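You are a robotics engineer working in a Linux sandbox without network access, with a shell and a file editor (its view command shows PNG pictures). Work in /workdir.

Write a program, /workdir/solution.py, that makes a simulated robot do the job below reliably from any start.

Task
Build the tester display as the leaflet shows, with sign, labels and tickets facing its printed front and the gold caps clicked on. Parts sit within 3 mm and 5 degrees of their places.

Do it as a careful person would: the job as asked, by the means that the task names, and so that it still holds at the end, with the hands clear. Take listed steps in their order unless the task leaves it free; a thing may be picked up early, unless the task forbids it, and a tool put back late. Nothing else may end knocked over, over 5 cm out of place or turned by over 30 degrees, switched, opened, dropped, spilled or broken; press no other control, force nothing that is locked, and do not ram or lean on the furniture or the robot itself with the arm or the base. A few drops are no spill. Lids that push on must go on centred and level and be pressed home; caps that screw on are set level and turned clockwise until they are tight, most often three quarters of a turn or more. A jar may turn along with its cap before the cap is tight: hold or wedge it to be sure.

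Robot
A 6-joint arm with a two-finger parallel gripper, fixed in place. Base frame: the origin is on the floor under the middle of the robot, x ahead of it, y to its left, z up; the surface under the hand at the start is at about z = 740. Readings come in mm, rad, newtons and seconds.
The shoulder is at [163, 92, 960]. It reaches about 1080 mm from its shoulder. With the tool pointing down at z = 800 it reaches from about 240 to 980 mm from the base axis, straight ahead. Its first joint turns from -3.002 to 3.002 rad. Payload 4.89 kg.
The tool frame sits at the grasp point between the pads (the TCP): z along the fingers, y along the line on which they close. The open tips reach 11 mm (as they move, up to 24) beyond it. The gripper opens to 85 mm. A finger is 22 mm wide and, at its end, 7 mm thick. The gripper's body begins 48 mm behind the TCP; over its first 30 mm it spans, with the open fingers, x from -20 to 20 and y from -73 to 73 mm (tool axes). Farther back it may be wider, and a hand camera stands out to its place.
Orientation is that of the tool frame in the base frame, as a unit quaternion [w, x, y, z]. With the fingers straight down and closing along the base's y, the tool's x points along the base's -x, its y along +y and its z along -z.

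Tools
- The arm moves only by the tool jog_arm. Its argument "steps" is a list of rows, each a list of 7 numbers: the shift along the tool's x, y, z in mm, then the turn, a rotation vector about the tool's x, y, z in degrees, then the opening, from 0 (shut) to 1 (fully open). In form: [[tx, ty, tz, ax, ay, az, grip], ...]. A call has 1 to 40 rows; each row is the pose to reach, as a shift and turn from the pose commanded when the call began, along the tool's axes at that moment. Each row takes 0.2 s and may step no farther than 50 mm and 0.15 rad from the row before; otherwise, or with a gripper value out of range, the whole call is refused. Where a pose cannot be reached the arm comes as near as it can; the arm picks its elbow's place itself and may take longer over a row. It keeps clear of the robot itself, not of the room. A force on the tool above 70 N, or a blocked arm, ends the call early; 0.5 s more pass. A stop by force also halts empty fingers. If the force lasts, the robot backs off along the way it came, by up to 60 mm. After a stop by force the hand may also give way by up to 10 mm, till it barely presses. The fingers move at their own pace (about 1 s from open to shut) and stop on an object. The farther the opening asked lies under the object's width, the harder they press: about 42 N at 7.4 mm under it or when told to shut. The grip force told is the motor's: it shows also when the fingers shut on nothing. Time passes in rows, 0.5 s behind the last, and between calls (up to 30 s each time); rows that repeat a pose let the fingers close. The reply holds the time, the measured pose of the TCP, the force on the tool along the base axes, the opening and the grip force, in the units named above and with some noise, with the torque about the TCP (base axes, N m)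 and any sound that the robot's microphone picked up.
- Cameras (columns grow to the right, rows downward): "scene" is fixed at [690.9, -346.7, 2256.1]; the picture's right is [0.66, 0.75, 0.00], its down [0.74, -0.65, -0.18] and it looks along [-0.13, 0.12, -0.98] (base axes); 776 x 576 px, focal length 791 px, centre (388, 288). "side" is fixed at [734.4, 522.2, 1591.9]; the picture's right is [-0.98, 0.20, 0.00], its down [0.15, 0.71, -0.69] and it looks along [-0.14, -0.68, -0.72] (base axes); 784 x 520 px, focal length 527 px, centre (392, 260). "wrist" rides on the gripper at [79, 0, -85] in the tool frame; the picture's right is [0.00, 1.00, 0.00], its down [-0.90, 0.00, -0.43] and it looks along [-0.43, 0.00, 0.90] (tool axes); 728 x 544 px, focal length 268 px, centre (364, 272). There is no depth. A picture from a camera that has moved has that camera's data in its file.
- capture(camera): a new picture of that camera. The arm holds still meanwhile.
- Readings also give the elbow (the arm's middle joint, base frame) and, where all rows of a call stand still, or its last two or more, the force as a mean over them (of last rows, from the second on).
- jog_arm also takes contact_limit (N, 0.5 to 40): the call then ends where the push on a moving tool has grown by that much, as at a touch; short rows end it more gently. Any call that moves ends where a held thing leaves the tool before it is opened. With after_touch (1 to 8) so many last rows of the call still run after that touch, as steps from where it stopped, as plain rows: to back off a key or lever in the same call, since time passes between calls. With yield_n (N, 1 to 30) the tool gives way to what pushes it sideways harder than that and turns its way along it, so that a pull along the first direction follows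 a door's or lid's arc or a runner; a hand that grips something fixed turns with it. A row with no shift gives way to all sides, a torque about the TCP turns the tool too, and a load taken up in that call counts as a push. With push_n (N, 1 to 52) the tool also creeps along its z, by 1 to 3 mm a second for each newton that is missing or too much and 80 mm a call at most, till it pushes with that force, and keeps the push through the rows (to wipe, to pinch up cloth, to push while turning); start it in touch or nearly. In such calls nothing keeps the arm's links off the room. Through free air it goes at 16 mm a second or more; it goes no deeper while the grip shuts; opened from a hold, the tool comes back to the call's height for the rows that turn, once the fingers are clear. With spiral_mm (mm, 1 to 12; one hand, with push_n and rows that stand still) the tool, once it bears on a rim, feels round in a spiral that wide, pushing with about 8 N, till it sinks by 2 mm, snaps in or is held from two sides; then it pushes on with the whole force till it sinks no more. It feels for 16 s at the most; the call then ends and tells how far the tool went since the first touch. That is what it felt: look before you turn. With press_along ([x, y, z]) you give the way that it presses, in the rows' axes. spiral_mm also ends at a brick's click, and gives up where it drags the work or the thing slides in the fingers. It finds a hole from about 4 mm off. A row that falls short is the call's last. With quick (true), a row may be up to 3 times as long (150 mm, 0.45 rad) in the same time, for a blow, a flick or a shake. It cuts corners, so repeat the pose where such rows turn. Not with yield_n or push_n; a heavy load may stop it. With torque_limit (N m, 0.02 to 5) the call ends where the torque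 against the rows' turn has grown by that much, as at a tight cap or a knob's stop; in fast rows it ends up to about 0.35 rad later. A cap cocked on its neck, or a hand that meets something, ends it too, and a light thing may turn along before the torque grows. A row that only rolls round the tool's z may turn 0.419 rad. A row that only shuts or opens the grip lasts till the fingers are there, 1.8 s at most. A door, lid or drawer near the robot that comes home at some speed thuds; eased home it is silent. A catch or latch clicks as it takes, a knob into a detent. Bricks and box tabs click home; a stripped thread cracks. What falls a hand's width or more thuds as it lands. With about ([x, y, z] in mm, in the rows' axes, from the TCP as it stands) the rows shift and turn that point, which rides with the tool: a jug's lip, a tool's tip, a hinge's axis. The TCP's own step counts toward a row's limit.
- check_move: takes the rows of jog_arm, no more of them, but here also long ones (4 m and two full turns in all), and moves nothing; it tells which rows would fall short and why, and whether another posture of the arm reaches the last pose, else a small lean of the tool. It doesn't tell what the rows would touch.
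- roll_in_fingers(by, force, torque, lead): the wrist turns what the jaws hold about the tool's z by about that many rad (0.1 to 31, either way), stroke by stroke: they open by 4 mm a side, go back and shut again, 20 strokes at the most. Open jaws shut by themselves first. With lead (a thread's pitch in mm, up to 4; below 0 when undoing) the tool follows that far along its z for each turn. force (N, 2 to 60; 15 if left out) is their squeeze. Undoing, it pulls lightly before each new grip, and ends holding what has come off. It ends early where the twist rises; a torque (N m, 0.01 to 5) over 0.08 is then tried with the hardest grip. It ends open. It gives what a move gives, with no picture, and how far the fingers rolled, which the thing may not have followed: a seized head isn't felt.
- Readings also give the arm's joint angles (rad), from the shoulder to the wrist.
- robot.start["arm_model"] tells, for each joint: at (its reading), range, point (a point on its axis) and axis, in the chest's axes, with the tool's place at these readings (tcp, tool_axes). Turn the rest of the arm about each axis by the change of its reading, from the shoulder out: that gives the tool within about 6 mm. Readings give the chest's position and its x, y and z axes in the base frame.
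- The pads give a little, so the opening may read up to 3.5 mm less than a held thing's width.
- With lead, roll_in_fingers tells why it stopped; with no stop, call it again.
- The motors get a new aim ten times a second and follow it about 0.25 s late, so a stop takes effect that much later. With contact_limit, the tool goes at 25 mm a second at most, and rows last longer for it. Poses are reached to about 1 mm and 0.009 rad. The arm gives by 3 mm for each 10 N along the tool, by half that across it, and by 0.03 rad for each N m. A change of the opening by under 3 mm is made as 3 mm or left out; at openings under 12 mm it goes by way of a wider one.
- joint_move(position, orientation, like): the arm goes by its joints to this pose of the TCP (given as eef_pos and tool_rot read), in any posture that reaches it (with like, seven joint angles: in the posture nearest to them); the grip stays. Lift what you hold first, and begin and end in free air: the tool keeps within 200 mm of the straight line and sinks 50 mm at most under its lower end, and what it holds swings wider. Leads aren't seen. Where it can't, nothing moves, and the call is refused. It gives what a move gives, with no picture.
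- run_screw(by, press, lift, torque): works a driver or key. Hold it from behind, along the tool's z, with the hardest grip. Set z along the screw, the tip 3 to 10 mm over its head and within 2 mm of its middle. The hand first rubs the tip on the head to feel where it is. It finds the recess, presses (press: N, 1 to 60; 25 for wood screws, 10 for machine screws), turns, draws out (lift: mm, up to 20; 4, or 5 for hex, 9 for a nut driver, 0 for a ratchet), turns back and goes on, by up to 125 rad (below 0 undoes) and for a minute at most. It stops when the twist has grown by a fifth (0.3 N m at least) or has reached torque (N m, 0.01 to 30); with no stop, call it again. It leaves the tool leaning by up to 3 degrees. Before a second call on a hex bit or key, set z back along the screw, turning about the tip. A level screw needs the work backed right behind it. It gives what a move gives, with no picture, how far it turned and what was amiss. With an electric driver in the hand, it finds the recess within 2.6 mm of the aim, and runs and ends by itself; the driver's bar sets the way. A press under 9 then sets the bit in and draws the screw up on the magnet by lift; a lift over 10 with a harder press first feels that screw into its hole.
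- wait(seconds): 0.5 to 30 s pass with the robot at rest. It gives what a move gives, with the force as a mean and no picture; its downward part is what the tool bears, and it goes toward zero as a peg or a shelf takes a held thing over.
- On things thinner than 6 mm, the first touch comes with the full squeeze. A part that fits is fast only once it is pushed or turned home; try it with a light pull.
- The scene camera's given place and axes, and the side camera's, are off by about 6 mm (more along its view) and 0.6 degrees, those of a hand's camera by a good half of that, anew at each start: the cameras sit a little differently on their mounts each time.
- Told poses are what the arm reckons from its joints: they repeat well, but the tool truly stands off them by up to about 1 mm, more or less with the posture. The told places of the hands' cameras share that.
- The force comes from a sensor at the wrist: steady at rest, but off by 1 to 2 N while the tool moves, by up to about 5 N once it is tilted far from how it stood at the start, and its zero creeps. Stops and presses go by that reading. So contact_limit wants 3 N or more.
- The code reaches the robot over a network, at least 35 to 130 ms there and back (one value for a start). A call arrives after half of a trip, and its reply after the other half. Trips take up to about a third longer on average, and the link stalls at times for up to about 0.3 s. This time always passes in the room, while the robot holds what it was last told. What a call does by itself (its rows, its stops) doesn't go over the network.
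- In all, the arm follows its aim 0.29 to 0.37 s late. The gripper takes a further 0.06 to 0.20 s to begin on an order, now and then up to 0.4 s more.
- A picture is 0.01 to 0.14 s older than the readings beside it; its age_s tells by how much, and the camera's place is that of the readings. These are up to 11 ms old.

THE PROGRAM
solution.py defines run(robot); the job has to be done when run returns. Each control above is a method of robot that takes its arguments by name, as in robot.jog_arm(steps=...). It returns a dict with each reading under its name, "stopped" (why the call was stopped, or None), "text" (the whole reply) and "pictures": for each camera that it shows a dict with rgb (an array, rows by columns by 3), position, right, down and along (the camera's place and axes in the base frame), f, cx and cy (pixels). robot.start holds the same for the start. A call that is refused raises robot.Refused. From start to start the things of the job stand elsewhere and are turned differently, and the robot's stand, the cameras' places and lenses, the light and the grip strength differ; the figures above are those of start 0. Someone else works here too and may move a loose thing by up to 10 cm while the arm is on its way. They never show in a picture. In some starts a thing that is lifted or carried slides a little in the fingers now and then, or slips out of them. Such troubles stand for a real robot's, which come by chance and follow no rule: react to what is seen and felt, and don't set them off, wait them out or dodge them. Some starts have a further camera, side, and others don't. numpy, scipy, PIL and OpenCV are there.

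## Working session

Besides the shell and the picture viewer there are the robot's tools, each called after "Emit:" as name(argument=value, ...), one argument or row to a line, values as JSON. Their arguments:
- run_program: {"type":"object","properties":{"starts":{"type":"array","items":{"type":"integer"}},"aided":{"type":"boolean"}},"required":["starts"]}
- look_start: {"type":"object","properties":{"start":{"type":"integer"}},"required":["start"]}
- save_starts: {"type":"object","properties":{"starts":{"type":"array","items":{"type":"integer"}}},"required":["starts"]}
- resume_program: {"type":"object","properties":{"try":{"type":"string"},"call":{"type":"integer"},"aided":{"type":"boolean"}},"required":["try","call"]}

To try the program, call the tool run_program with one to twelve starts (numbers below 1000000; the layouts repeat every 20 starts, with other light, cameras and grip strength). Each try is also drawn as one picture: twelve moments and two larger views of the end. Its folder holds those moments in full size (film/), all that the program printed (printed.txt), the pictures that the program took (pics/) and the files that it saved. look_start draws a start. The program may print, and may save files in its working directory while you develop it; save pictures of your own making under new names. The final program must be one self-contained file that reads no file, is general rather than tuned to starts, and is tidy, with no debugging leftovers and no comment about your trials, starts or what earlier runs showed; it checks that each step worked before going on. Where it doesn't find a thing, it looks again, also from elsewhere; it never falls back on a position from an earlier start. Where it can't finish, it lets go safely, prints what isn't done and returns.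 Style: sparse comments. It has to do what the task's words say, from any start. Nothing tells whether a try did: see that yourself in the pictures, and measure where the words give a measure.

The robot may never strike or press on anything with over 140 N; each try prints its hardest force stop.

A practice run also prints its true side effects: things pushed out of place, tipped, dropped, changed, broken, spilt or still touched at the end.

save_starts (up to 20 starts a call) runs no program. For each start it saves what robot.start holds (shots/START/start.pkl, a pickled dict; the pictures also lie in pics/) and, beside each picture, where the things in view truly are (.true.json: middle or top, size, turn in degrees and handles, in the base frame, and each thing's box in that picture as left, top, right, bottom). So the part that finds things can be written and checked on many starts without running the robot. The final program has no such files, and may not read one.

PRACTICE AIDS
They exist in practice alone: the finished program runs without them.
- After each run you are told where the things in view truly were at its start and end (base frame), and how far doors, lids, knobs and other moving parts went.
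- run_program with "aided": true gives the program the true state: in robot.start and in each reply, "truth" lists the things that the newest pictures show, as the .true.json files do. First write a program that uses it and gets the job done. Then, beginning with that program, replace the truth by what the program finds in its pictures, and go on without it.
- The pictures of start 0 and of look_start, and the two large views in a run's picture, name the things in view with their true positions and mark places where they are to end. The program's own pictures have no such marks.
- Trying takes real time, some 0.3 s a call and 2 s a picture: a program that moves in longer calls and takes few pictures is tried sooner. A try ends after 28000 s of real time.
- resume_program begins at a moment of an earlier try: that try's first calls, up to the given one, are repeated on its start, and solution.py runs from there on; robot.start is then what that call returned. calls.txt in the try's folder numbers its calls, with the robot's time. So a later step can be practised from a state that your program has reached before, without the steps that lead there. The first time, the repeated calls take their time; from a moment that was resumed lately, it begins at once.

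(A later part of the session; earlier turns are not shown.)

```bash
cd /workdir; wc -l dev/p*.py; cat dev/build.sh; cat dev/p1.py dev/p2.py
```

```text
  212 dev/p1.py
  163 dev/p2.py
  327 dev/p3.py
  147 dev/p4.py
  257 dev/p5.py
  347 dev/p6.py
 1453 total
#!/bin/bash
# build.sh [clean | statefile]
cd /workdir
if [ "$1" = clean ]; then cat dev/p[1-9].py | grep -v '#dbg$' > solution.py
else cat dev/p[1-9].py dev/tail.py > solution.py
  if [ -n "$1" ]; then echo "RESUME = '$(realpath $1)'" >> solution.py; else echo "RESUME = None" >> solution.py; fi
fi
python3 -m py_compile solution.py && wc -l solution.py
"""Builds the tester display from the kit on the mat, step by step as its leaflet shows.

Lengths are in mm and angles in degrees. Poses are 4 x 4 matrices. A part's frame sits in
the middle of its foot, with x to the right, y to the back and z up.
"""
import functools
import itertools
from dataclasses import dataclass

import cv2
import numpy as np
from scipy.ndimage import gaussian_filter1d, maximum_filter
from scipy.optimize import least_squares
from scipy.spatial.transform import Rotation

inv = np.linalg.inv
norm = np.linalg.norm
UP = np.array([0.0, 0.0, 1.0])


class Trouble(Exception):
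    """A step went wrong; it may be worth another attempt."""


# ---------------------------------------------------------------- geometry

def frame(rotation=np.eye(3), origin=(0, 0, 0)):
    pose = np.eye(4)
    pose[:3, :3], pose[:3, 3] = rotation, origin
    return pose


def shift(x=0.0, y=0.0, z=0.0):
    return frame(origin=(x, y, z))


def turn(x=0.0, y=0.0, z=0.0):
    return frame(Rotation.from_rotvec([x, y, z], degrees=True).as_matrix())


def twist(six):
    return shift(*six[:3]) @ turn(*six[3:])


def untwist(pose):
    return np.r_[pose[:3, 3], Rotation.from_matrix(pose[:3, :3]).as_rotvec(degrees=True)]


def apply(pose, points):
    return np.asarray(points, float) @ pose[:3, :3].T + pose[:3, 3]


def unit(vector):
    return vector / np.maximum(norm(vector, axis=-1, keepdims=True), 1e-9)


def wrap(angle, period=360.0):
    return (angle + period / 2) % period - period / 2


def heading(pose):
    return np.degrees(np.arctan2(pose[1, 0], pose[0, 0]))


def tilt(pose):
    return np.degrees(np.arccos(np.clip(pose[2, 2], -1, 1)))


def standing(origin, yaw):
    return shift(*origin) @ turn(z=yaw)


def raised(pose, height):
    return shift(z=height) @ pose


def pointing_down(yaw=0.0, lean=0.0):
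    """Tool turn; at yaw 0 the camera is in front, and lean tips the hand to the camera's side."""
    return turn(z=yaw) @ frame([[0, -1, 0], [-1, 0, 0], [0, 0, -1]]) @ turn(y=-lean)


class Solid:
    """A box, or an upright cylinder, between two corners."""

    def __init__(self, low, high, round_=False, pose=np.eye(4)):
        low, high = np.minimum(low, high), np.maximum(low, high)
        self.half, self.round = (high - low) / 2, round_
        self.pose = pose @ shift(*(low + high) / 2)

    def at(self, pose, grow=0.0):
        return Solid(-self.half - grow, self.half + grow, self.round, pose @ self.pose)

    def local(self, points):
        return (points - self.pose[:3, 3]) @ self.pose[:3, :3]

    def distance(self, points):
        q = np.abs(self.local(points))
        if self.round:
            q = np.stack([np.hypot(q[:, 0], q[:, 1]), q[:, 2]], 1) - self.half[1:]
        else:
            q = q - self.half
        return norm(np.maximum(q, 0), axis=1) + np.minimum(q.max(1), 0)

    def hides(self, eye, points):
        start = self.local(eye)
        way = self.local(points) - start
        way[np.abs(way) < 1e-9] = 1e-9
        a, b = (-self.half - start) / way, (self.half - start) / way
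        enter, leave = np.minimum(a, b), np.maximum(a, b)
        if self.round:
            square = (way[:, :2] ** 2).sum(1)
            middle = -way[:, :2] @ start[:2] / square
            chord = middle ** 2 - (start[:2] @ start[:2] - self.half[0] ** 2) / square
            chord = np.sign(chord) * np.sqrt(np.abs(chord))
            enter[:, :2], leave[:, :2] = (middle - chord)[:, None], (middle + chord)[:, None]
        return np.maximum(enter.max(1), 0) < np.minimum(leave.min(1), 1)

    def surface(self, spacing):
        axes = [np.linspace(-h, h, int(np.ceil(2 * h / spacing)) + 1) for h in self.half]
        grid = np.stack(np.meshgrid(*axes), -1).reshape(-1, 3)
        grid = grid[(np.abs(grid) > self.half - 1e-6).any(1)]
        if self.round:
            grid[:, :2] = unit(grid[:, :2]) * np.abs(grid[:, :2]).max(1, keepdims=True)
        return apply(self.pose, grid)


def block(width, depth, bottom, top, x=0.0, y=0.0):
    return Solid((x - width / 2, y - depth / 2, bottom), (x + width / 2, y + depth / 2, top))


def drum(radius, bottom, top):
    return Solid((-radius, -radius, bottom), (radius, radius, top), True)


# Edge samples are rows of: point, tangent, the normals of the two faces that meet there.

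def line(a, b, first, second=None, spacing=None):
    a, b = np.array(a, float), np.array(b, float)
    length = norm(b - a)
    end = min(1.5, length / 4)
    count = max(2, int(length / spacing)) if spacing else int(7 + 1.4 * np.sqrt(length))
    along = np.linspace(end, length - end, count)[:, None]
    rest = np.r_[unit(b - a), first, first if second is None else second]
    return np.hstack([a + along * unit(b - a), np.tile(rest, (len(along), 1))])


def loop(corners, normal=UP, spacing=2.5):
    return np.vstack([line(a, b, normal, spacing=spacing)
                      for a, b in zip(corners, np.roll(corners, -1, 0))])


def rectangle(width, depth, z, x=0.0, y=0.0, hole=False, spacing=2.5):
    corners = [(x + a * width / 2, y + b * depth / 2, z)
               for a, b in ((-1, -1), (1, -1), (1, 1), (-1, 1))]
    return loop(corners[::-1] if hole else corners, spacing=spacing)


def circle(radius, z, x=0.0, y=0.0, hole=False, face=UP, count=40):
    angle = np.arange(count) * 2 * np.pi / count
    out = np.c_[np.cos(angle), np.sin(angle), 0 * angle]
    flat = np.tile(face, (count, 1))
    return np.hstack([radius * out + (x, y, z), np.cross(UP, out) * (-1 if hole else 1),
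                      flat, flat if hole else out])


def prism(corners, across):
    """Edges of a polygon that is drawn out to both sides by the vector across."""
    corners, across = np.array(corners, float), np.array(across, float)
    following = np.roll(corners, -1, 0)
    sense = np.sign(np.cross(corners, following).sum(0) @ across)
    outward = sense * unit(np.cross(following - corners, across))
    edges = []
    for i, (a, b) in enumerate(zip(corners, following)):
        edges += [line(a + s * across, b + s * across, outward[i], s * unit(across)) for s in (-1, 1)]
        edges.append(line(a - across, a + across, outward[i], outward[i - 1]))
    return np.vstack(edges)


class Shape:
    """A part's solids and edges. With bright, its face is brighter than what borders it."""

    def __init__(self, solids, edges, bright=False, dome=None):
        self.solids, self.edges, self.bright, self.dome = solids, np.vstack(edges), bright, dome
        self.bulk = solids + ([drum(dome[1], dome[0], sum(dome))] if dome else [])
        self.height = max(s.pose[2, 3] + s.half[2] for s in self.bulk)
        self.skin = np.vstack([s.surface(6) for s in self.bulk])

    def outline(self, eye):
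        """Points and tangents of the edges that show from eye."""
        sight = unit(eye - self.edges[:, :3])
        facing = np.maximum((sight * self.edges[:, 6:9]).sum(1), (sight * self.edges[:, 9:]).sum(1))
        found = [self.edges[facing > 0.02, :6]]
        off_axis = norm(eye[:2])
        for solid in self.solids:
            if solid.round and off_axis > 1.3 * solid.half[0]:
                for side in (-1, 1):
                    angle = np.arctan2(eye[1], eye[0]) + side * np.arccos(solid.half[0] / off_axis)
                    point = solid.pose[:3, 3] + solid.half[0] * np.r_[np.cos(angle), np.sin(angle), 0]
                    found.append(line(point - solid.half * UP, point + solid.half * UP, UP)[:, :6])
        if self.dome:
            centre, radius = self.dome[0] * UP, self.dome[1]
            sight, sine = unit(eye - centre), radius / norm(eye - centre)
            side = unit(np.cross(sight, (1.0, 0.01, 0.0)))
            rim = circle(radius * np.sqrt(1 - sine ** 2), radius * sine)[:, :6].reshape(-1, 2, 3)
            rim = (rim @ [side, np.cross(sight, side), sight]).reshape(-1, 6)
            found.append(rim[rim[:, 2] > 0] + np.r_[centre, 0, 0, 0])
        found = np.vstack(found)
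        for solid in self.solids:
            found = found[~solid.at(np.eye(4), -0.4).hides(eye, found[:, :3])]
        return found[:, :3], found[:, 3:]


# ---------------------------------------------------------------- the kit and the leaflet

TABLE_Z = 740.0
MAT_SIZE, MAT_THICKNESS = (866.0, 320.0), 9.0
BASE_THICKNESS = 26.0
POST_X, POST_Y, SUPPORT_X, SHELF_Y, POT_Y, TICKET_Y = 107.5, 71.0, 118.0, 21.0, -41.0, -78.0
POT_XS, TESTER_XS = (-96.0, -32.0, 32.0, 96.0), (-81.0, -27.0, 27.0, 81.0)
POST_TOP, GROOVE, SHOULDER, SHELF_TOP = 210.0, 60.0, 66.0, 18.0
LABEL_HALF_ANGLE, LABEL_HEIGHTS = 52.0, np.arange(19.0, 56.0, 1.5)


class Plate(Shape):
    """A white board with slots (x, y, width, depth) and round wells (x, y, radius) in its top."""

    def __init__(self, size, bottom, top, slots, wells):
        self.size, self.slots, self.wells = size, slots, wells
        edges = [rectangle(*size, top, spacing=5)]
        edges += [rectangle(w, d, top, x, y, hole=True) for x, y, w, d in slots]
        edges += [circle(r, top, x, y, hole=True, count=28) for x, y, r in wells]
        super().__init__([block(*size, bottom, top)], edges, bright=True)

    def drawing(self, cell):
        x, y = grid_of(np.array(self.size) / 2 + 9, cell / 3)
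        shade = np.where((np.abs(x) < self.size[0] / 2) & (np.abs(y) < self.size[1] / 2), 1.0, 0.55)
        for cx, cy, width, depth in self.slots:
            shade[(np.abs(x - cx) < width / 2) & (np.abs(y - cy) < depth / 2)] = 0.3
        for cx, cy, radius in self.wells:
            shade[np.hypot(x - cx, y - cy) < radius] = 0.8
        return cv2.resize(shade.astype(np.float32), None, fx=1 / 3, fy=1 / 3,
                          interpolation=cv2.INTER_AREA)


def grid_of(half, cell):
    return np.meshgrid(*[np.arange(-(h // cell), h // cell + 1) * cell for h in half])


def post_shape():
    middle = POST_TOP / 2
    edges = prism([(-10, -9, middle), (10, -9, middle), (10, 9, middle), (-10, 9, middle)],
                  (0, 0, middle))
    edges = edges[(edges[:, 0] < 9.9) | (np.abs(edges[:, 1]) > 3.9) | (edges[:, 2] < middle)]
    mouth = [(10, -3.9, POST_TOP), (4, -3.9, POST_TOP), (4, 3.9, POST_TOP), (10, 3.9, POST_TOP)]
    return Shape([block(20, 18, 0, POST_TOP), drum(3.1, POST_TOP, POST_TOP + 9)],
                 [edges] + [line(a, b, UP) for a, b in zip(mouth, mouth[1:])])


def stepped(width, shoulder, upper_width, top):
    half = [(width / 2, 0), (width / 2, shoulder), (upper_width / 2, shoulder), (upper_width / 2, top)]
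    return half + [(-a, z) for a, z in half[::-1]]


def spots(xs, ys, zs):
    return np.array(list(itertools.product(xs, ys, zs)), float)


@dataclass(eq=False)
class Kind:
    shape: Shape
    core: np.ndarray            # points well inside it, to find it by its colour
    widths: dict                # tool yaw in its frame: width between the pads
    grips: list                 # x and height of the grip's middle, and how far the tips go beyond
    margins: tuple = (14, 12)   # how much wider the fingers open to take it and to leave it
    rack: tuple = None          # width, depth and height of its share of the rack that it comes in
    squeeze: float = 10         # how far under its width the fingers are sent
    spins: tuple = (0,)         # the turns in which it fits its place
    leans: tuple = (0, 10, -10, 15, 20, -20, 25, -25, 30, -30, 35, -35, 40, -40)

    @property
    def round(self):
        return self.shape.solids[0].round


def all_round(width):
    return dict.fromkeys(ANY_WAY, width)


ANY_WAY = tuple(range(-180, 180, 10))
BASE = Plate((272.4, 182.3), -BASE_THICKNESS, 0,
             [(s * POST_X, POST_Y, 20.5, 18.3) for s in (-1, 1)]
             + [(s * SUPPORT_X, SHELF_Y, 8.4, 58.3) for s in (-1, 1)]
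             + [(x, TICKET_Y, 40.8, 3.5) for x in POT_XS[:3]], [(x, POT_Y, 21.8) for x in POT_XS])
MAT = Shape([block(*MAT_SIZE, -MAT_THICKNESS, 0)], [rectangle(*MAT_SIZE, 0, hole=True, spacing=10)],
            bright=True)
RACK_FLOOR = 4.0

POST = Kind(post_shape(), spots([0], [0], range(40, 205, 20)),
            {0: 20, 180: 20, 90: 18, -90: 18}, [(0, 194, 15)], rack=(64, 46, 22))
SIGN = Kind(Shape([block(206, 3, 0, 58), block(184, 3, 58, 88)],
                  [prism([(a, 0, z) for a, z in stepped(205.6, 58, 183.6, 88)], (0, 1.5, 0)),
                   loop([(-90, -1.5, 2), (90, -1.5, 2), (90, -1.5, 86), (-90, -1.5, 86)], (0, -1, 0), None)]),
            spots([-84, -36, 0, 40, 84], [0], [20, 76]), {90: 3, -90: 3},
            [(x, 70, 15) for x in (0, 15, -15, 25, -25, 35, -35)], (18, 14), rack=(236, 36, 17))
CAP = Kind(Shape([drum(12.4, 0, 12)], [circle(12.4, 0, face=-UP)], dome=(10.9, 12.5)),
           spots([-6, 0, 6], [-6, 0, 6], [11]), all_round(24.8), [(0, 8, 6), (0, 9, 3.5), (0, 10, 2.5)],
           spins=ANY_WAY, leans=(0, 10, -10, 20, -20, 30, -30))
SUPPORT = Kind(Shape([block(8, 58, 0, SHOULDER), block(8, 28, SHOULDER, 86)],
                     [prism([(0, a, z) for a, z in stepped(57.8, 65.6, 28, 83.6)], (4, 0, 0))]),
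               spots([0], [-22, 0, 22], [25, 42, 60]), {0: 8, 180: 8}, [(0, 66, 15)],
               rack=(64, 82, 15), spins=(0, 180))
SHELF = Kind(Plate((268.1, 56.2), 0, SHELF_TOP, [(s * SUPPORT_X, 0, 8.9, 28.9) for s in (-1, 1)],
                   [(x, 0, 15.9) for x in TESTER_XS]),
             None, {0: 31, 180: 31}, [(0, 14, 3.5)], (16, 12), spins=(0, 180), leans=(0, 6, 9))
TESTER = Kind(Shape([drum(14.9, 2, 67), drum(10.4, 72, 86.5)],
                    [circle(10.4, 86.5), circle(14.9, 1.5, face=-UP)]),
              np.vstack([spots([-5, 5], [-5, 5], [68, 80]), spots([-8, 8], [0], [8])]),
              all_round(30), [(0, 60, 8)], (12, 8))
POT = Kind(Shape([drum(20.6, 1, 24), drum(21.2, 24, 34.7), drum(20, 34.7, 36)],
                 [circle(20, 36), circle(21.2, 34.7), circle(20.3, 0.3, face=-UP)]),
           np.vstack([circle(16, 30, count=10)[:, :3], circle(16, 8, count=6)[:, :3]]),
           all_round(42), [(0, 28, 8)], (12, 8), squeeze=3)
CUP = Kind(Shape([drum(20.9, 0, 45)], [circle(20.9, 45), circle(19.6, 45, hole=True), circle(20.9, 0, face=-UP)]),
           np.vstack([circle(15, 45, count=10)[:, :3], circle(7, 45, count=4)[:, :3]]),
           all_round(41.8), [(0, 34, 10)], (12, 8), spins=ANY_WAY)
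TICKET = Kind(Shape([block(40, 3, 0, 27.8)],
                    [prism([(-19.9, 0, 0), (19.9, 0, 0), (19.9, 0, 27.7), (-19.9, 0, 27.7)],
                           (0, 1.5, 0))]),
              spots([-16, -8, 0, 8, 16], [0], [24]), {0: 40, 180: 40},
              [(0, 20, 6)], (12, 8), rack=(84, 36, 11), squeeze=3)

# Hue, its tolerance, and the range of saturation.
COLOURS = {"mat": (211, 25, 0.10, 0.42), "wood": (26, 9, 0.40, 0.90), "sign": (156, 20, 0.22, 1),
           "gold": (42, 8, 0.45, 1), "pink": (340, 18, 0.33, 1), "teal": (179, 14, 0.36, 1),
           "orange": (28, 9, 0.62, 1), "purple": (268, 20, 0.30, 1), "green": (118, 26, 0.20, 1),
           "blue": (220, 12, 0.45, 1), "brown": (18, 9, 0.28, 0.85), "steel": (0, 999, -1, 0.16)}


@dataclass(eq=False)
class Part:
    """A part, its place on the base, how deep it sinks in there, and the parts that take it."""
    name: str
    kind: Kind
    colour: str
    place: np.ndarray
    depth: float
    hosts: tuple = ()
    pose: np.ndarray = None
    done: bool = False

    def solids(self, grow=0.0):
        return [solid.at(self.pose, grow) for solid in self.kind.shape.bulk]


def leaflet():
    """The parts in the order of the leaflet's steps 2 to 9; step 1 is the base."""
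    sides = (("left", -1), ("right", 1))
    post_foot = support_foot = -18.0
    post_top, shelf_foot = post_foot + POST_TOP, support_foot + SHOULDER
    posts = [Part(f"{side} post", POST, "wood", standing((s * POST_X, POST_Y, post_foot), 90 + 90 * s),
                  -post_foot) for side, s in sides]
    sign = Part("sign", SIGN, "sign", shift(0, POST_Y, post_top - GROOVE), GROOVE, posts)
    caps = [Part(f"{side} cap", CAP, "gold", shift(s * POST_X, POST_Y, post_top), 9, [post])
            for (side, s), post in zip(sides, posts)]
    supports = [Part(f"{side} support", SUPPORT, "wood", shift(s * SUPPORT_X, SHELF_Y, support_foot),
                     -support_foot) for side, s in sides]
    shelf = Part("shelf", SHELF, "white", shift(0, SHELF_Y, shelf_foot), 20, supports)
    testers = [Part(f"{colour} tester", TESTER, colour, shift(x, SHELF_Y, shelf_foot + SHELF_TOP - 12),
                    12, [shelf]) for colour, x in zip(("pink", "teal", "orange", "purple"), TESTER_XS)]
    creams = list(zip(("green", "blue", "brown"), POT_XS))
    pots = [Part(f"{colour} pot", POT, colour, shift(x, POT_Y, -8), 8) for colour, x in creams]
    cup = Part("steel cup", CUP, "steel", shift(POT_XS[3], POT_Y, -8), 8)
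    tickets = [Part(f"{colour} ticket", TICKET, colour, shift(x, TICKET_Y, -8), 8) for colour, x in creams]
    return [*posts, sign, *caps, *supports, shelf, *testers, *pots, cup, *tickets]
```

```bash
cd /workdir; cat dev/p3.py
```

```text
# ---------------------------------------------------------------- seeing

class View:
    """A picture with its camera. For the hand camera also the tool's pose and the hand's outline."""

    def __init__(self, picture):
        self.rgb = np.asarray(picture["rgb"], np.float32)
        axes = np.array([picture["right"], picture["down"], picture["along"]], float).T
        self.told = frame(Rotation.from_matrix(axes).as_matrix(), picture["position"])
        self.camera, self.tool, self.blockers = self.told, None, []
        self.focal = picture["f"]
        self.centre = np.array([picture["cx"], picture["cy"]]) - 0.5

    def project(self, points, camera=None):
        camera = self.camera if camera is None else camera
        local = (points - camera[:3, 3]) @ camera[:3, :3]
        return local[..., :2] / np.maximum(local[..., 2:], 1e-3) * self.focal + self.centre

    def shows(self, points, blockers=(), border=4):
        pixels = self.project(points)
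        size = np.array(self.rgb.shape[1::-1])
        seen = ((pixels > border) & (pixels < size - border)).all(1)
        for solid in (*self.blockers, *blockers):
            seen &= ~solid.hides(self.camera[:3, 3], points)
        return seen

    def sample(self, pixels, image=None):
        image = self.rgb if image is None else image
        flat = np.clip(pixels, -9, 9999).astype(np.float32).reshape(len(pixels), -1, 2)
        values = cv2.remap(image, flat[..., 0], flat[..., 1], cv2.INTER_LINEAR,
                           borderMode=cv2.BORDER_REPLICATE)
        return values.reshape(pixels.shape[:-1] + image.shape[2:])

    def colours(self, points):
        return self.sample(self.project(points))


class Trace:
    """The picture's edges that lie across a shape's outline, within reach pixels of it."""
    STEP = 0.25

    def __init__(self, view, shape, pose, reach, blockers=(), floor=-np.inf):
        points, tangents = shape.outline(apply(inv(pose), view.camera[:3, 3]))
        world = apply(pose, points)
        pixels = view.project(world)
        along = view.project(apply(pose, points + 0.1 * tangents)) - pixels
        depth = norm(world - view.camera[:3, 3], axis=1)
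        keep = view.shows(world, blockers) & (world[:, 2] > floor)
        keep &= norm(along, axis=1) * depth / view.focal > 0.015
        self.view, self.points, self.pixels = view, points[keep], pixels[keep]
        along = unit(along[keep])
        self.normals = np.c_[along[:, 1], -along[:, 0]]
        self.offsets = np.arange(-np.ceil(reach) - 2, np.ceil(reach) + 2.01, self.STEP)
        self.peaks = self.where = np.zeros((0, len(self.offsets)))
        if not keep.any():
            return
        across = self.pixels[:, None] + self.offsets[:, None] * self.normals[:, None]
        profile = sum(view.sample(across + k * along[:, None]) for k in (-1, 0, 1)) / 3
        slope = gaussian_filter1d(profile, 0.6 / self.STEP, axis=1, order=1) / self.STEP
        slope = slope.mean(2) if shape.bright else np.sqrt((slope ** 2).mean(2))
        before, after = np.roll(slope, 1, 1), np.roll(slope, -1, 1)
        level = np.maximum(slope - 1.5, 0)
        self.peaks = np.where((slope > before) & (slope >= after), level / (level + 3), 0)
        bend = np.minimum(before - 2 * slope + after, -1e-6)
        self.where = self.offsets + self.STEP * np.clip((before - after) / (2 * bend), -1, 1)

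    def jacobian(self, pose, axes):
        """Pixels across each edge for one mm or degree of each of the six motions about axes."""
        moved = [axes @ twist(0.05 * e) @ inv(axes) @ pose for e in np.eye(6)]
        return np.stack([((self.view.project(apply(m, self.points)) - self.pixels)
                          * self.normals).sum(1) / 0.05 for m in moved], 1)

    def nearest(self, reach):
        """Offset and strength of the likeliest edge for each sample."""
        score = self.peaks * np.exp(-(self.offsets / reach) ** 2) * (np.abs(self.offsets) < 1.5 * reach)
        rows, best = np.arange(len(score)), score.argmax(1)
        return self.where[rows, best], self.peaks[rows, best] * (score[rows, best] > 0)


def vote(shape, pose, views, span, axes, **hidden):
    """The motion within span that lays most of the outline on edges."""
    span = np.array(span, float)
    rates = [Trace(view, shape, pose, 0, **hidden).jacobian(pose, axes) for view in views]
    if not sum(map(len, rates)):
        return np.zeros(6)
    typical = np.percentile(np.abs(np.vstack(rates)), 85, axis=0)
    cell = max(0.7, (np.prod((2 * span * typical + 1)[span > 0]) / 12000) ** (1 / (span > 0).sum()))
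    steps = [np.linspace(-s, s, 2 * int(np.ceil(s * t / cell)) + 1) for s, t in zip(span, typical)]
    grid = np.array(list(itertools.product(*steps)), np.float32)
    score = np.zeros(len(grid))
    for view, rate in zip(views, rates):
        if len(rate):
            trace = Trace(view, shape, pose, min(90, (np.abs(rate) @ span).max()), **hidden)
            spread = gaussian_filter1d(trace.peaks, cell / Trace.STEP, axis=1).astype(np.float32)
            for row in range(0, len(rate), 1 + len(rate) // 400):
                index = (grid @ rate[row] - trace.offsets[0]) / Trace.STEP + 0.5
                score += spread[row].take(index.astype(int), mode="clip")
    score *= 1 - 0.03 * norm(grid / np.maximum(span, 1e-6), axis=1)
    return grid[score.argmax()].astype(float)


def fit(shape, pose, views, span, loose, axes=None, **hidden):
    """Lays a shape on the pictures. Returns its pose and the share of its outline that is borne out.

    span is how far to search and loose how far to trust each of the six motions about axes.
    """
    own = axes is None
    axes = pose if own else axes
    start, span, loose = pose, np.array(span, float), np.array(loose, float)
    motion = vote(shape, pose, views, span, axes, **hidden) if span.any() else np.zeros(6)
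    stiffness = 1 / np.maximum(loose, 1e-4) ** 2
    share = 0.0
    for reach in (2.5, 2.0, 1.5, 1.2, 1.2):
        here = axes @ twist(motion)
        pose = here @ inv(axes) @ start
        traces = [Trace(view, shape, pose, 1.5 * reach, **hidden) for view in views]
        traces = [trace for trace in traces if len(trace.points)]
        if sum(len(trace.points) for trace in traces) < 12:
            return pose, 0.0
        rate = np.vstack([trace.jacobian(pose, here) for trace in traces])
        offset, strength = np.hstack([trace.nearest(reach) for trace in traces])
        step = np.zeros(6)
        for _ in range(4):
            miss = offset - rate @ step
            weight = strength ** 2 / (1 + (3 * miss / reach) ** 2)
            step = np.linalg.solve(rate.T * weight @ rate + np.diag(stiffness),
                                   rate.T * weight @ offset - stiffness * motion)
        motion = untwist(twist(motion) @ twist(step))
        share = np.mean((np.abs(offset - rate @ step) < 0.8) & (strength > 0.25))
    return axes @ twist(motion) @ inv(axes) @ start, share


def coloured(rgb, colour):
    """How well white-balanced pixels match a colour, from 0 to 1."""
    hue, tolerance, low, high = COLOURS[colour]
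    hsv = cv2.cvtColor(np.float32(rgb).reshape(len(rgb), -1, 3), cv2.COLOR_RGB2HSV).reshape(rgb.shape)
    match = np.clip((tolerance - np.abs(wrap(hsv[..., 0] - hue))) / 4 + 0.5, 0, 1)
    match *= np.clip(np.minimum(hsv[..., 1] - low, high + 0.02 - hsv[..., 1]) / 0.06 + 0.5, 0, 1)
    return np.float32(match * (hsv[..., 2] > 25) * (hsv[..., 2] < (160 if colour == "steel" else 999)))


def white_of(view):
    pixels = view.rgb[::4, ::4].reshape(-1, 3)
    level = pixels.min(1)
    low, high = np.percentile(level, [85, 96])
    return np.median(pixels[(level >= low) & (level <= high)], axis=0)


def plan_view(views, images, centre, half, cell):
    """Images laid onto the level plane through the frame centre; NaN where no view shows it."""
    x, y = grid_of(half, cell)
    points = apply(centre, np.stack([x, y, 0 * x], -1))
    total, count = np.zeros(x.shape), np.zeros(x.shape)
    for view, image in zip(views, images):
        seen = view.shows(points.reshape(-1, 3)).reshape(x.shape)
        total += seen * view.sample(view.project(points), image)
        count += seen
    return np.float32(np.where(count > 0, total / np.maximum(count, 1), np.nan))


def matches(plan, pattern, centre, cell, angles, contrast):
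    """For each angle the pose at which the pattern fits the plan best, the best first."""
    found = []
    middle = (np.array(plan.shape[::-1]) - 1) / 2
    pattern = np.float32((pattern - pattern.mean()) / pattern.std() / pattern.size)
    rows, columns = pattern.shape
    for angle in angles:
        turning = cv2.getRotationMatrix2D(tuple(middle), float(angle), 1)
        turned = cv2.warpAffine(plan, turning, plan.shape[::-1], borderMode=cv2.BORDER_REPLICATE)
        mean, square = (cv2.blur(a, (columns, rows), anchor=(0, 0))[:1 - rows, :1 - columns]
                        for a in (turned, turned ** 2))
        score = cv2.matchTemplate(turned, pattern, cv2.TM_CCORR)
        _, best, _, corner = cv2.minMaxLoc(score / np.sqrt(np.abs(square - mean ** 2) + contrast ** 2))
        offset = (corner + (np.array([columns, rows]) - 1) / 2 - middle) * cell
        found.append((best, centre @ turn(z=angle) @ shift(*offset)))
    return sorted(found, key=lambda match: -match[0])


def find_mat(views, around):
    cell, centre = 8.0, shift(*around[:2], TABLE_Z + MAT_THICKNESS)
    masks = []
    for view in views:
        rgb = cv2.GaussianBlur(view.rgb * (235 / white_of(view)), (0, 0), 1.2)
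        masks.append(coloured(rgb, "mat") * (np.abs(rgb[..., 2] - 140) < 60))
    plan = np.nan_to_num(plan_view(views, masks, centre, (1150, 1150), cell))
    x, y = grid_of(np.array(MAT_SIZE) / 2 + 50, cell)
    pattern = np.float32((np.abs(x) < MAT_SIZE[0] / 2) & (np.abs(y) < MAT_SIZE[1] / 2))
    score, pose = matches(plan, pattern, centre, cell, range(0, 180, 3), 0.3)[0]
    dbg("mat", score, untwist(pose))  #dbg
    return pose if score > 0.25 else None


def find_plate(shape, views, mat, foot, enough, blockers=()):
    cell, centre = 3.0, raised(mat, foot + shape.height)
    images = [cv2.GaussianBlur(view.rgb.mean(2), (0, 0), 0.8) for view in views]
    plan = plan_view(views, images, centre, (520, 520), cell)
    plan = np.nan_to_num(plan, nan=float(np.nanmedian(plan)))
    best = None, enough
    for _, pose in matches(plan, shape.drawing(cell), centre, cell, range(0, 360, 3), 12)[:4]:
        found = fit(shape, raised(pose, -shape.height), views, (9, 9, 0, 0, 0, 2.5),
                    (20, 20, 3, 0, 0, 5), blockers=blockers)
        dbg("plate", _, untwist(inv(mat) @ found[0]), found[1])  #dbg
        best = max(best, found, key=lambda f: f[1])
    return best[0]


def colour_peaks(kind, colour, views, mat, height, yaw):
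    """Poses at which the kind's core shows the colour from all views, the best first."""
    cell = 3.0
    x, y = grid_of(np.array(MAT_SIZE) / 2 + (40, 75), cell)
    images = [cv2.GaussianBlur(coloured(cv2.GaussianBlur(view.rgb, (0, 0), 0.8), colour), (0, 0), 0.8)
              for view in views]
    total, count = np.zeros(x.shape), np.zeros(x.shape)
    core = apply(turn(z=yaw), kind.core)
    floor = apply(mat, np.stack([x, y, 0 * x + height], -1))
    for view, image in zip(views, images):
        middle = floor + core[:, 2].mean() * UP
        steep = unit(view.camera[:3, 3] - middle)[..., 2] ** 2
        weight = steep * view.shows(middle.reshape(-1, 3)).reshape(x.shape)
        for point in core:
            total += weight * view.sample(view.project(floor + mat[:3, :3] @ point), image)
        count += weight * len(core)
    score = cv2.GaussianBlur(total / np.maximum(count, 0.3 * len(core)), (0, 0), 1)
    score -= cv2.GaussianBlur(score, (0, 0), 9, borderType=cv2.BORDER_REPLICATE)
    rows, columns = np.nonzero((score == maximum_filter(score, 11)) & (score > 0.12))
    return sorted(((score[r, c], mat @ standing((x[r, c], y[r, c], height), yaw))
                   for r, c in zip(rows, columns)), key=lambda peak: -peak[0])


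def colour_share(part, pose, views):
    shares = []
    for view in views:
        points = apply(pose, part.kind.core)
        points = points[view.shows(points)]
        if len(points):
            shares.append(coloured(view.colours(points), part.colour).mean())
    return np.mean(shares) if shares else 0.0


def groove_side(pose, views, blockers=()):
    """Above zero if the post's groove shows on its right, below if on its left."""
    total = 0.0
    for view, side in itertools.product(views, (-1, 1)):
        points = apply(pose, spots([10 * side], (-6, 0, 6), POST_TOP - np.arange(10, GROOVE - 8, 3)))
        sight = unit(apply(inv(pose), view.camera[:3, 3]) - (10 * side, 0, POST_TOP - GROOVE / 2))
        if side * sight[0] > 0.3 and view.shows(points, blockers).all():
            one, middle, other = view.colours(points).reshape(3, -1).mean(1)
            total += side * np.log((one + other + 2) / (2 * middle + 2))
    return total


def label_turn(pose, views, blockers=()):
    """By how much a tester's label is turned off the front of pose, and how many degrees of it show."""
    angles = np.arange(-180.0, 180.0)
    out = np.c_[np.sin(np.radians(angles)), -np.cos(np.radians(angles)), 0 * angles]
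    points = apply(pose, 15 * out[:, None] + LABEL_HEIGHTS[:, None] * UP)
    evidence, looked = np.zeros(360), np.zeros(360)
    for view in views:
        sight = unit(apply(inv(pose), view.camera[:3, 3]) - 15 * out - 37 * UP)
        seen = view.shows(points.reshape(-1, 3), blockers).reshape(360, -1)
        good = ((sight * out).sum(1) > np.maximum(0.1, 0.35 * norm(sight[:, :2], axis=1)))
        good &= seen.sum(1) >= 6
        rgb = view.colours(points)
        pale = np.where(seen, rgb.min(2) / np.maximum(rgb.max(2), 1), np.nan)[good]
        if good.any():
            evidence[good] += np.clip((np.nanpercentile(pale, 65, axis=1) - 0.68) / 0.15, -1, 1)
            looked += good
    window = np.abs(wrap(angles[:, None] - angles)) < LABEL_HALF_ANGLE
    score = window @ (evidence - 0.02 * gaussian_filter1d(np.float64(looked > 0), 30, mode="wrap"))
    best = score.argmax()
    return angles[best], int((window[best] & (evidence > 0)).sum())


def lettering_turn(part, pose, view):
    """By how much the word on a pot's lid is turned, or None if it doesn't show."""
    x, y = grid_of((18, 18), 0.3)
    points = apply(pose, np.stack([x, y, 0 * x + part.kind.shape.height], -1))
    inside = np.hypot(x, y) < 17
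    if not view.shows(points[inside]).all():
        return None
    rgb = view.colours(points)
    pale = cv2.GaussianBlur(rgb.min(2) / (rgb.max(2) + 5), (0, 0), 0.8)
    pale = cv2.morphologyEx(pale, cv2.MORPH_TOPHAT, np.ones((19, 19)))[inside]
    ground, peak = np.percentile(pale, [50, 99])
    if peak - ground < 0.08:
        return None
    ink = (pale - ground) / (peak - ground) - 0.3
    where, ink = np.c_[x[inside], y[inside]][ink > 0], ink[ink > 0]
    spread = np.cov(where.T, aweights=ink)
    rough = np.degrees(np.arctan2(2 * spread[0, 1], spread[0, 0] - spread[1, 1]) / 2)

    def rows(angle):
        heights = where @ (-np.sin(np.radians(angle)), np.cos(np.radians(angle)))
        return np.histogram(heights, 240, (-12, 12), weights=ink)[0]

    angle = max(rough + np.arange(-12, 12, 0.5), key=lambda a: norm(gaussian_filter1d(rows(a), 4, order=1)))
    slope = gaussian_filter1d(rows(angle), 4, order=1)
    low, high = slope.argmax(), slope.argmin()
    above, below = rows(angle)[high + 9:high + 35].sum(), rows(angle)[max(0, low - 35):max(0, low - 9)].sum()
    dbg("lettering", rough, angle, above, below, peak - ground, level=2)  #dbg
    # The green pot's word has a descender, the other two have ascenders.
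    return wrap(angle + 180 * ((above > below) == (part.colour == "green")))


def calibrate(views, poses, base):
    """The hand camera's true place against its told one, and the base's pose, from views of it."""
    found = []
    for view, pose in zip(views, poses):
        trace = Trace(view, BASE, pose, 2)
        offset, strength = trace.nearest(1.3)
        good = strength > 0.3
        found.append((trace.points[good], trace.normals[good],
                      (trace.pixels + offset[:, None] * trace.normals)[good]))

    def unpack(x):
        return twist(x[:6]), base @ standing(x[6:9], x[9])

    def misses(x):
        error, pose = unpack(x)
        return np.concatenate([((view.project(apply(pose, points), view.told @ error) - pixels)
                                * normals).sum(1) for view, (points, normals, pixels) in zip(views, found)])

    rough = least_squares(misses, np.zeros(10))
    fine = least_squares(misses, rough.x, loss="cauchy", f_scale=0.4)
    return (*unpack(fine.x), np.median(np.abs(fine.fun)))
```

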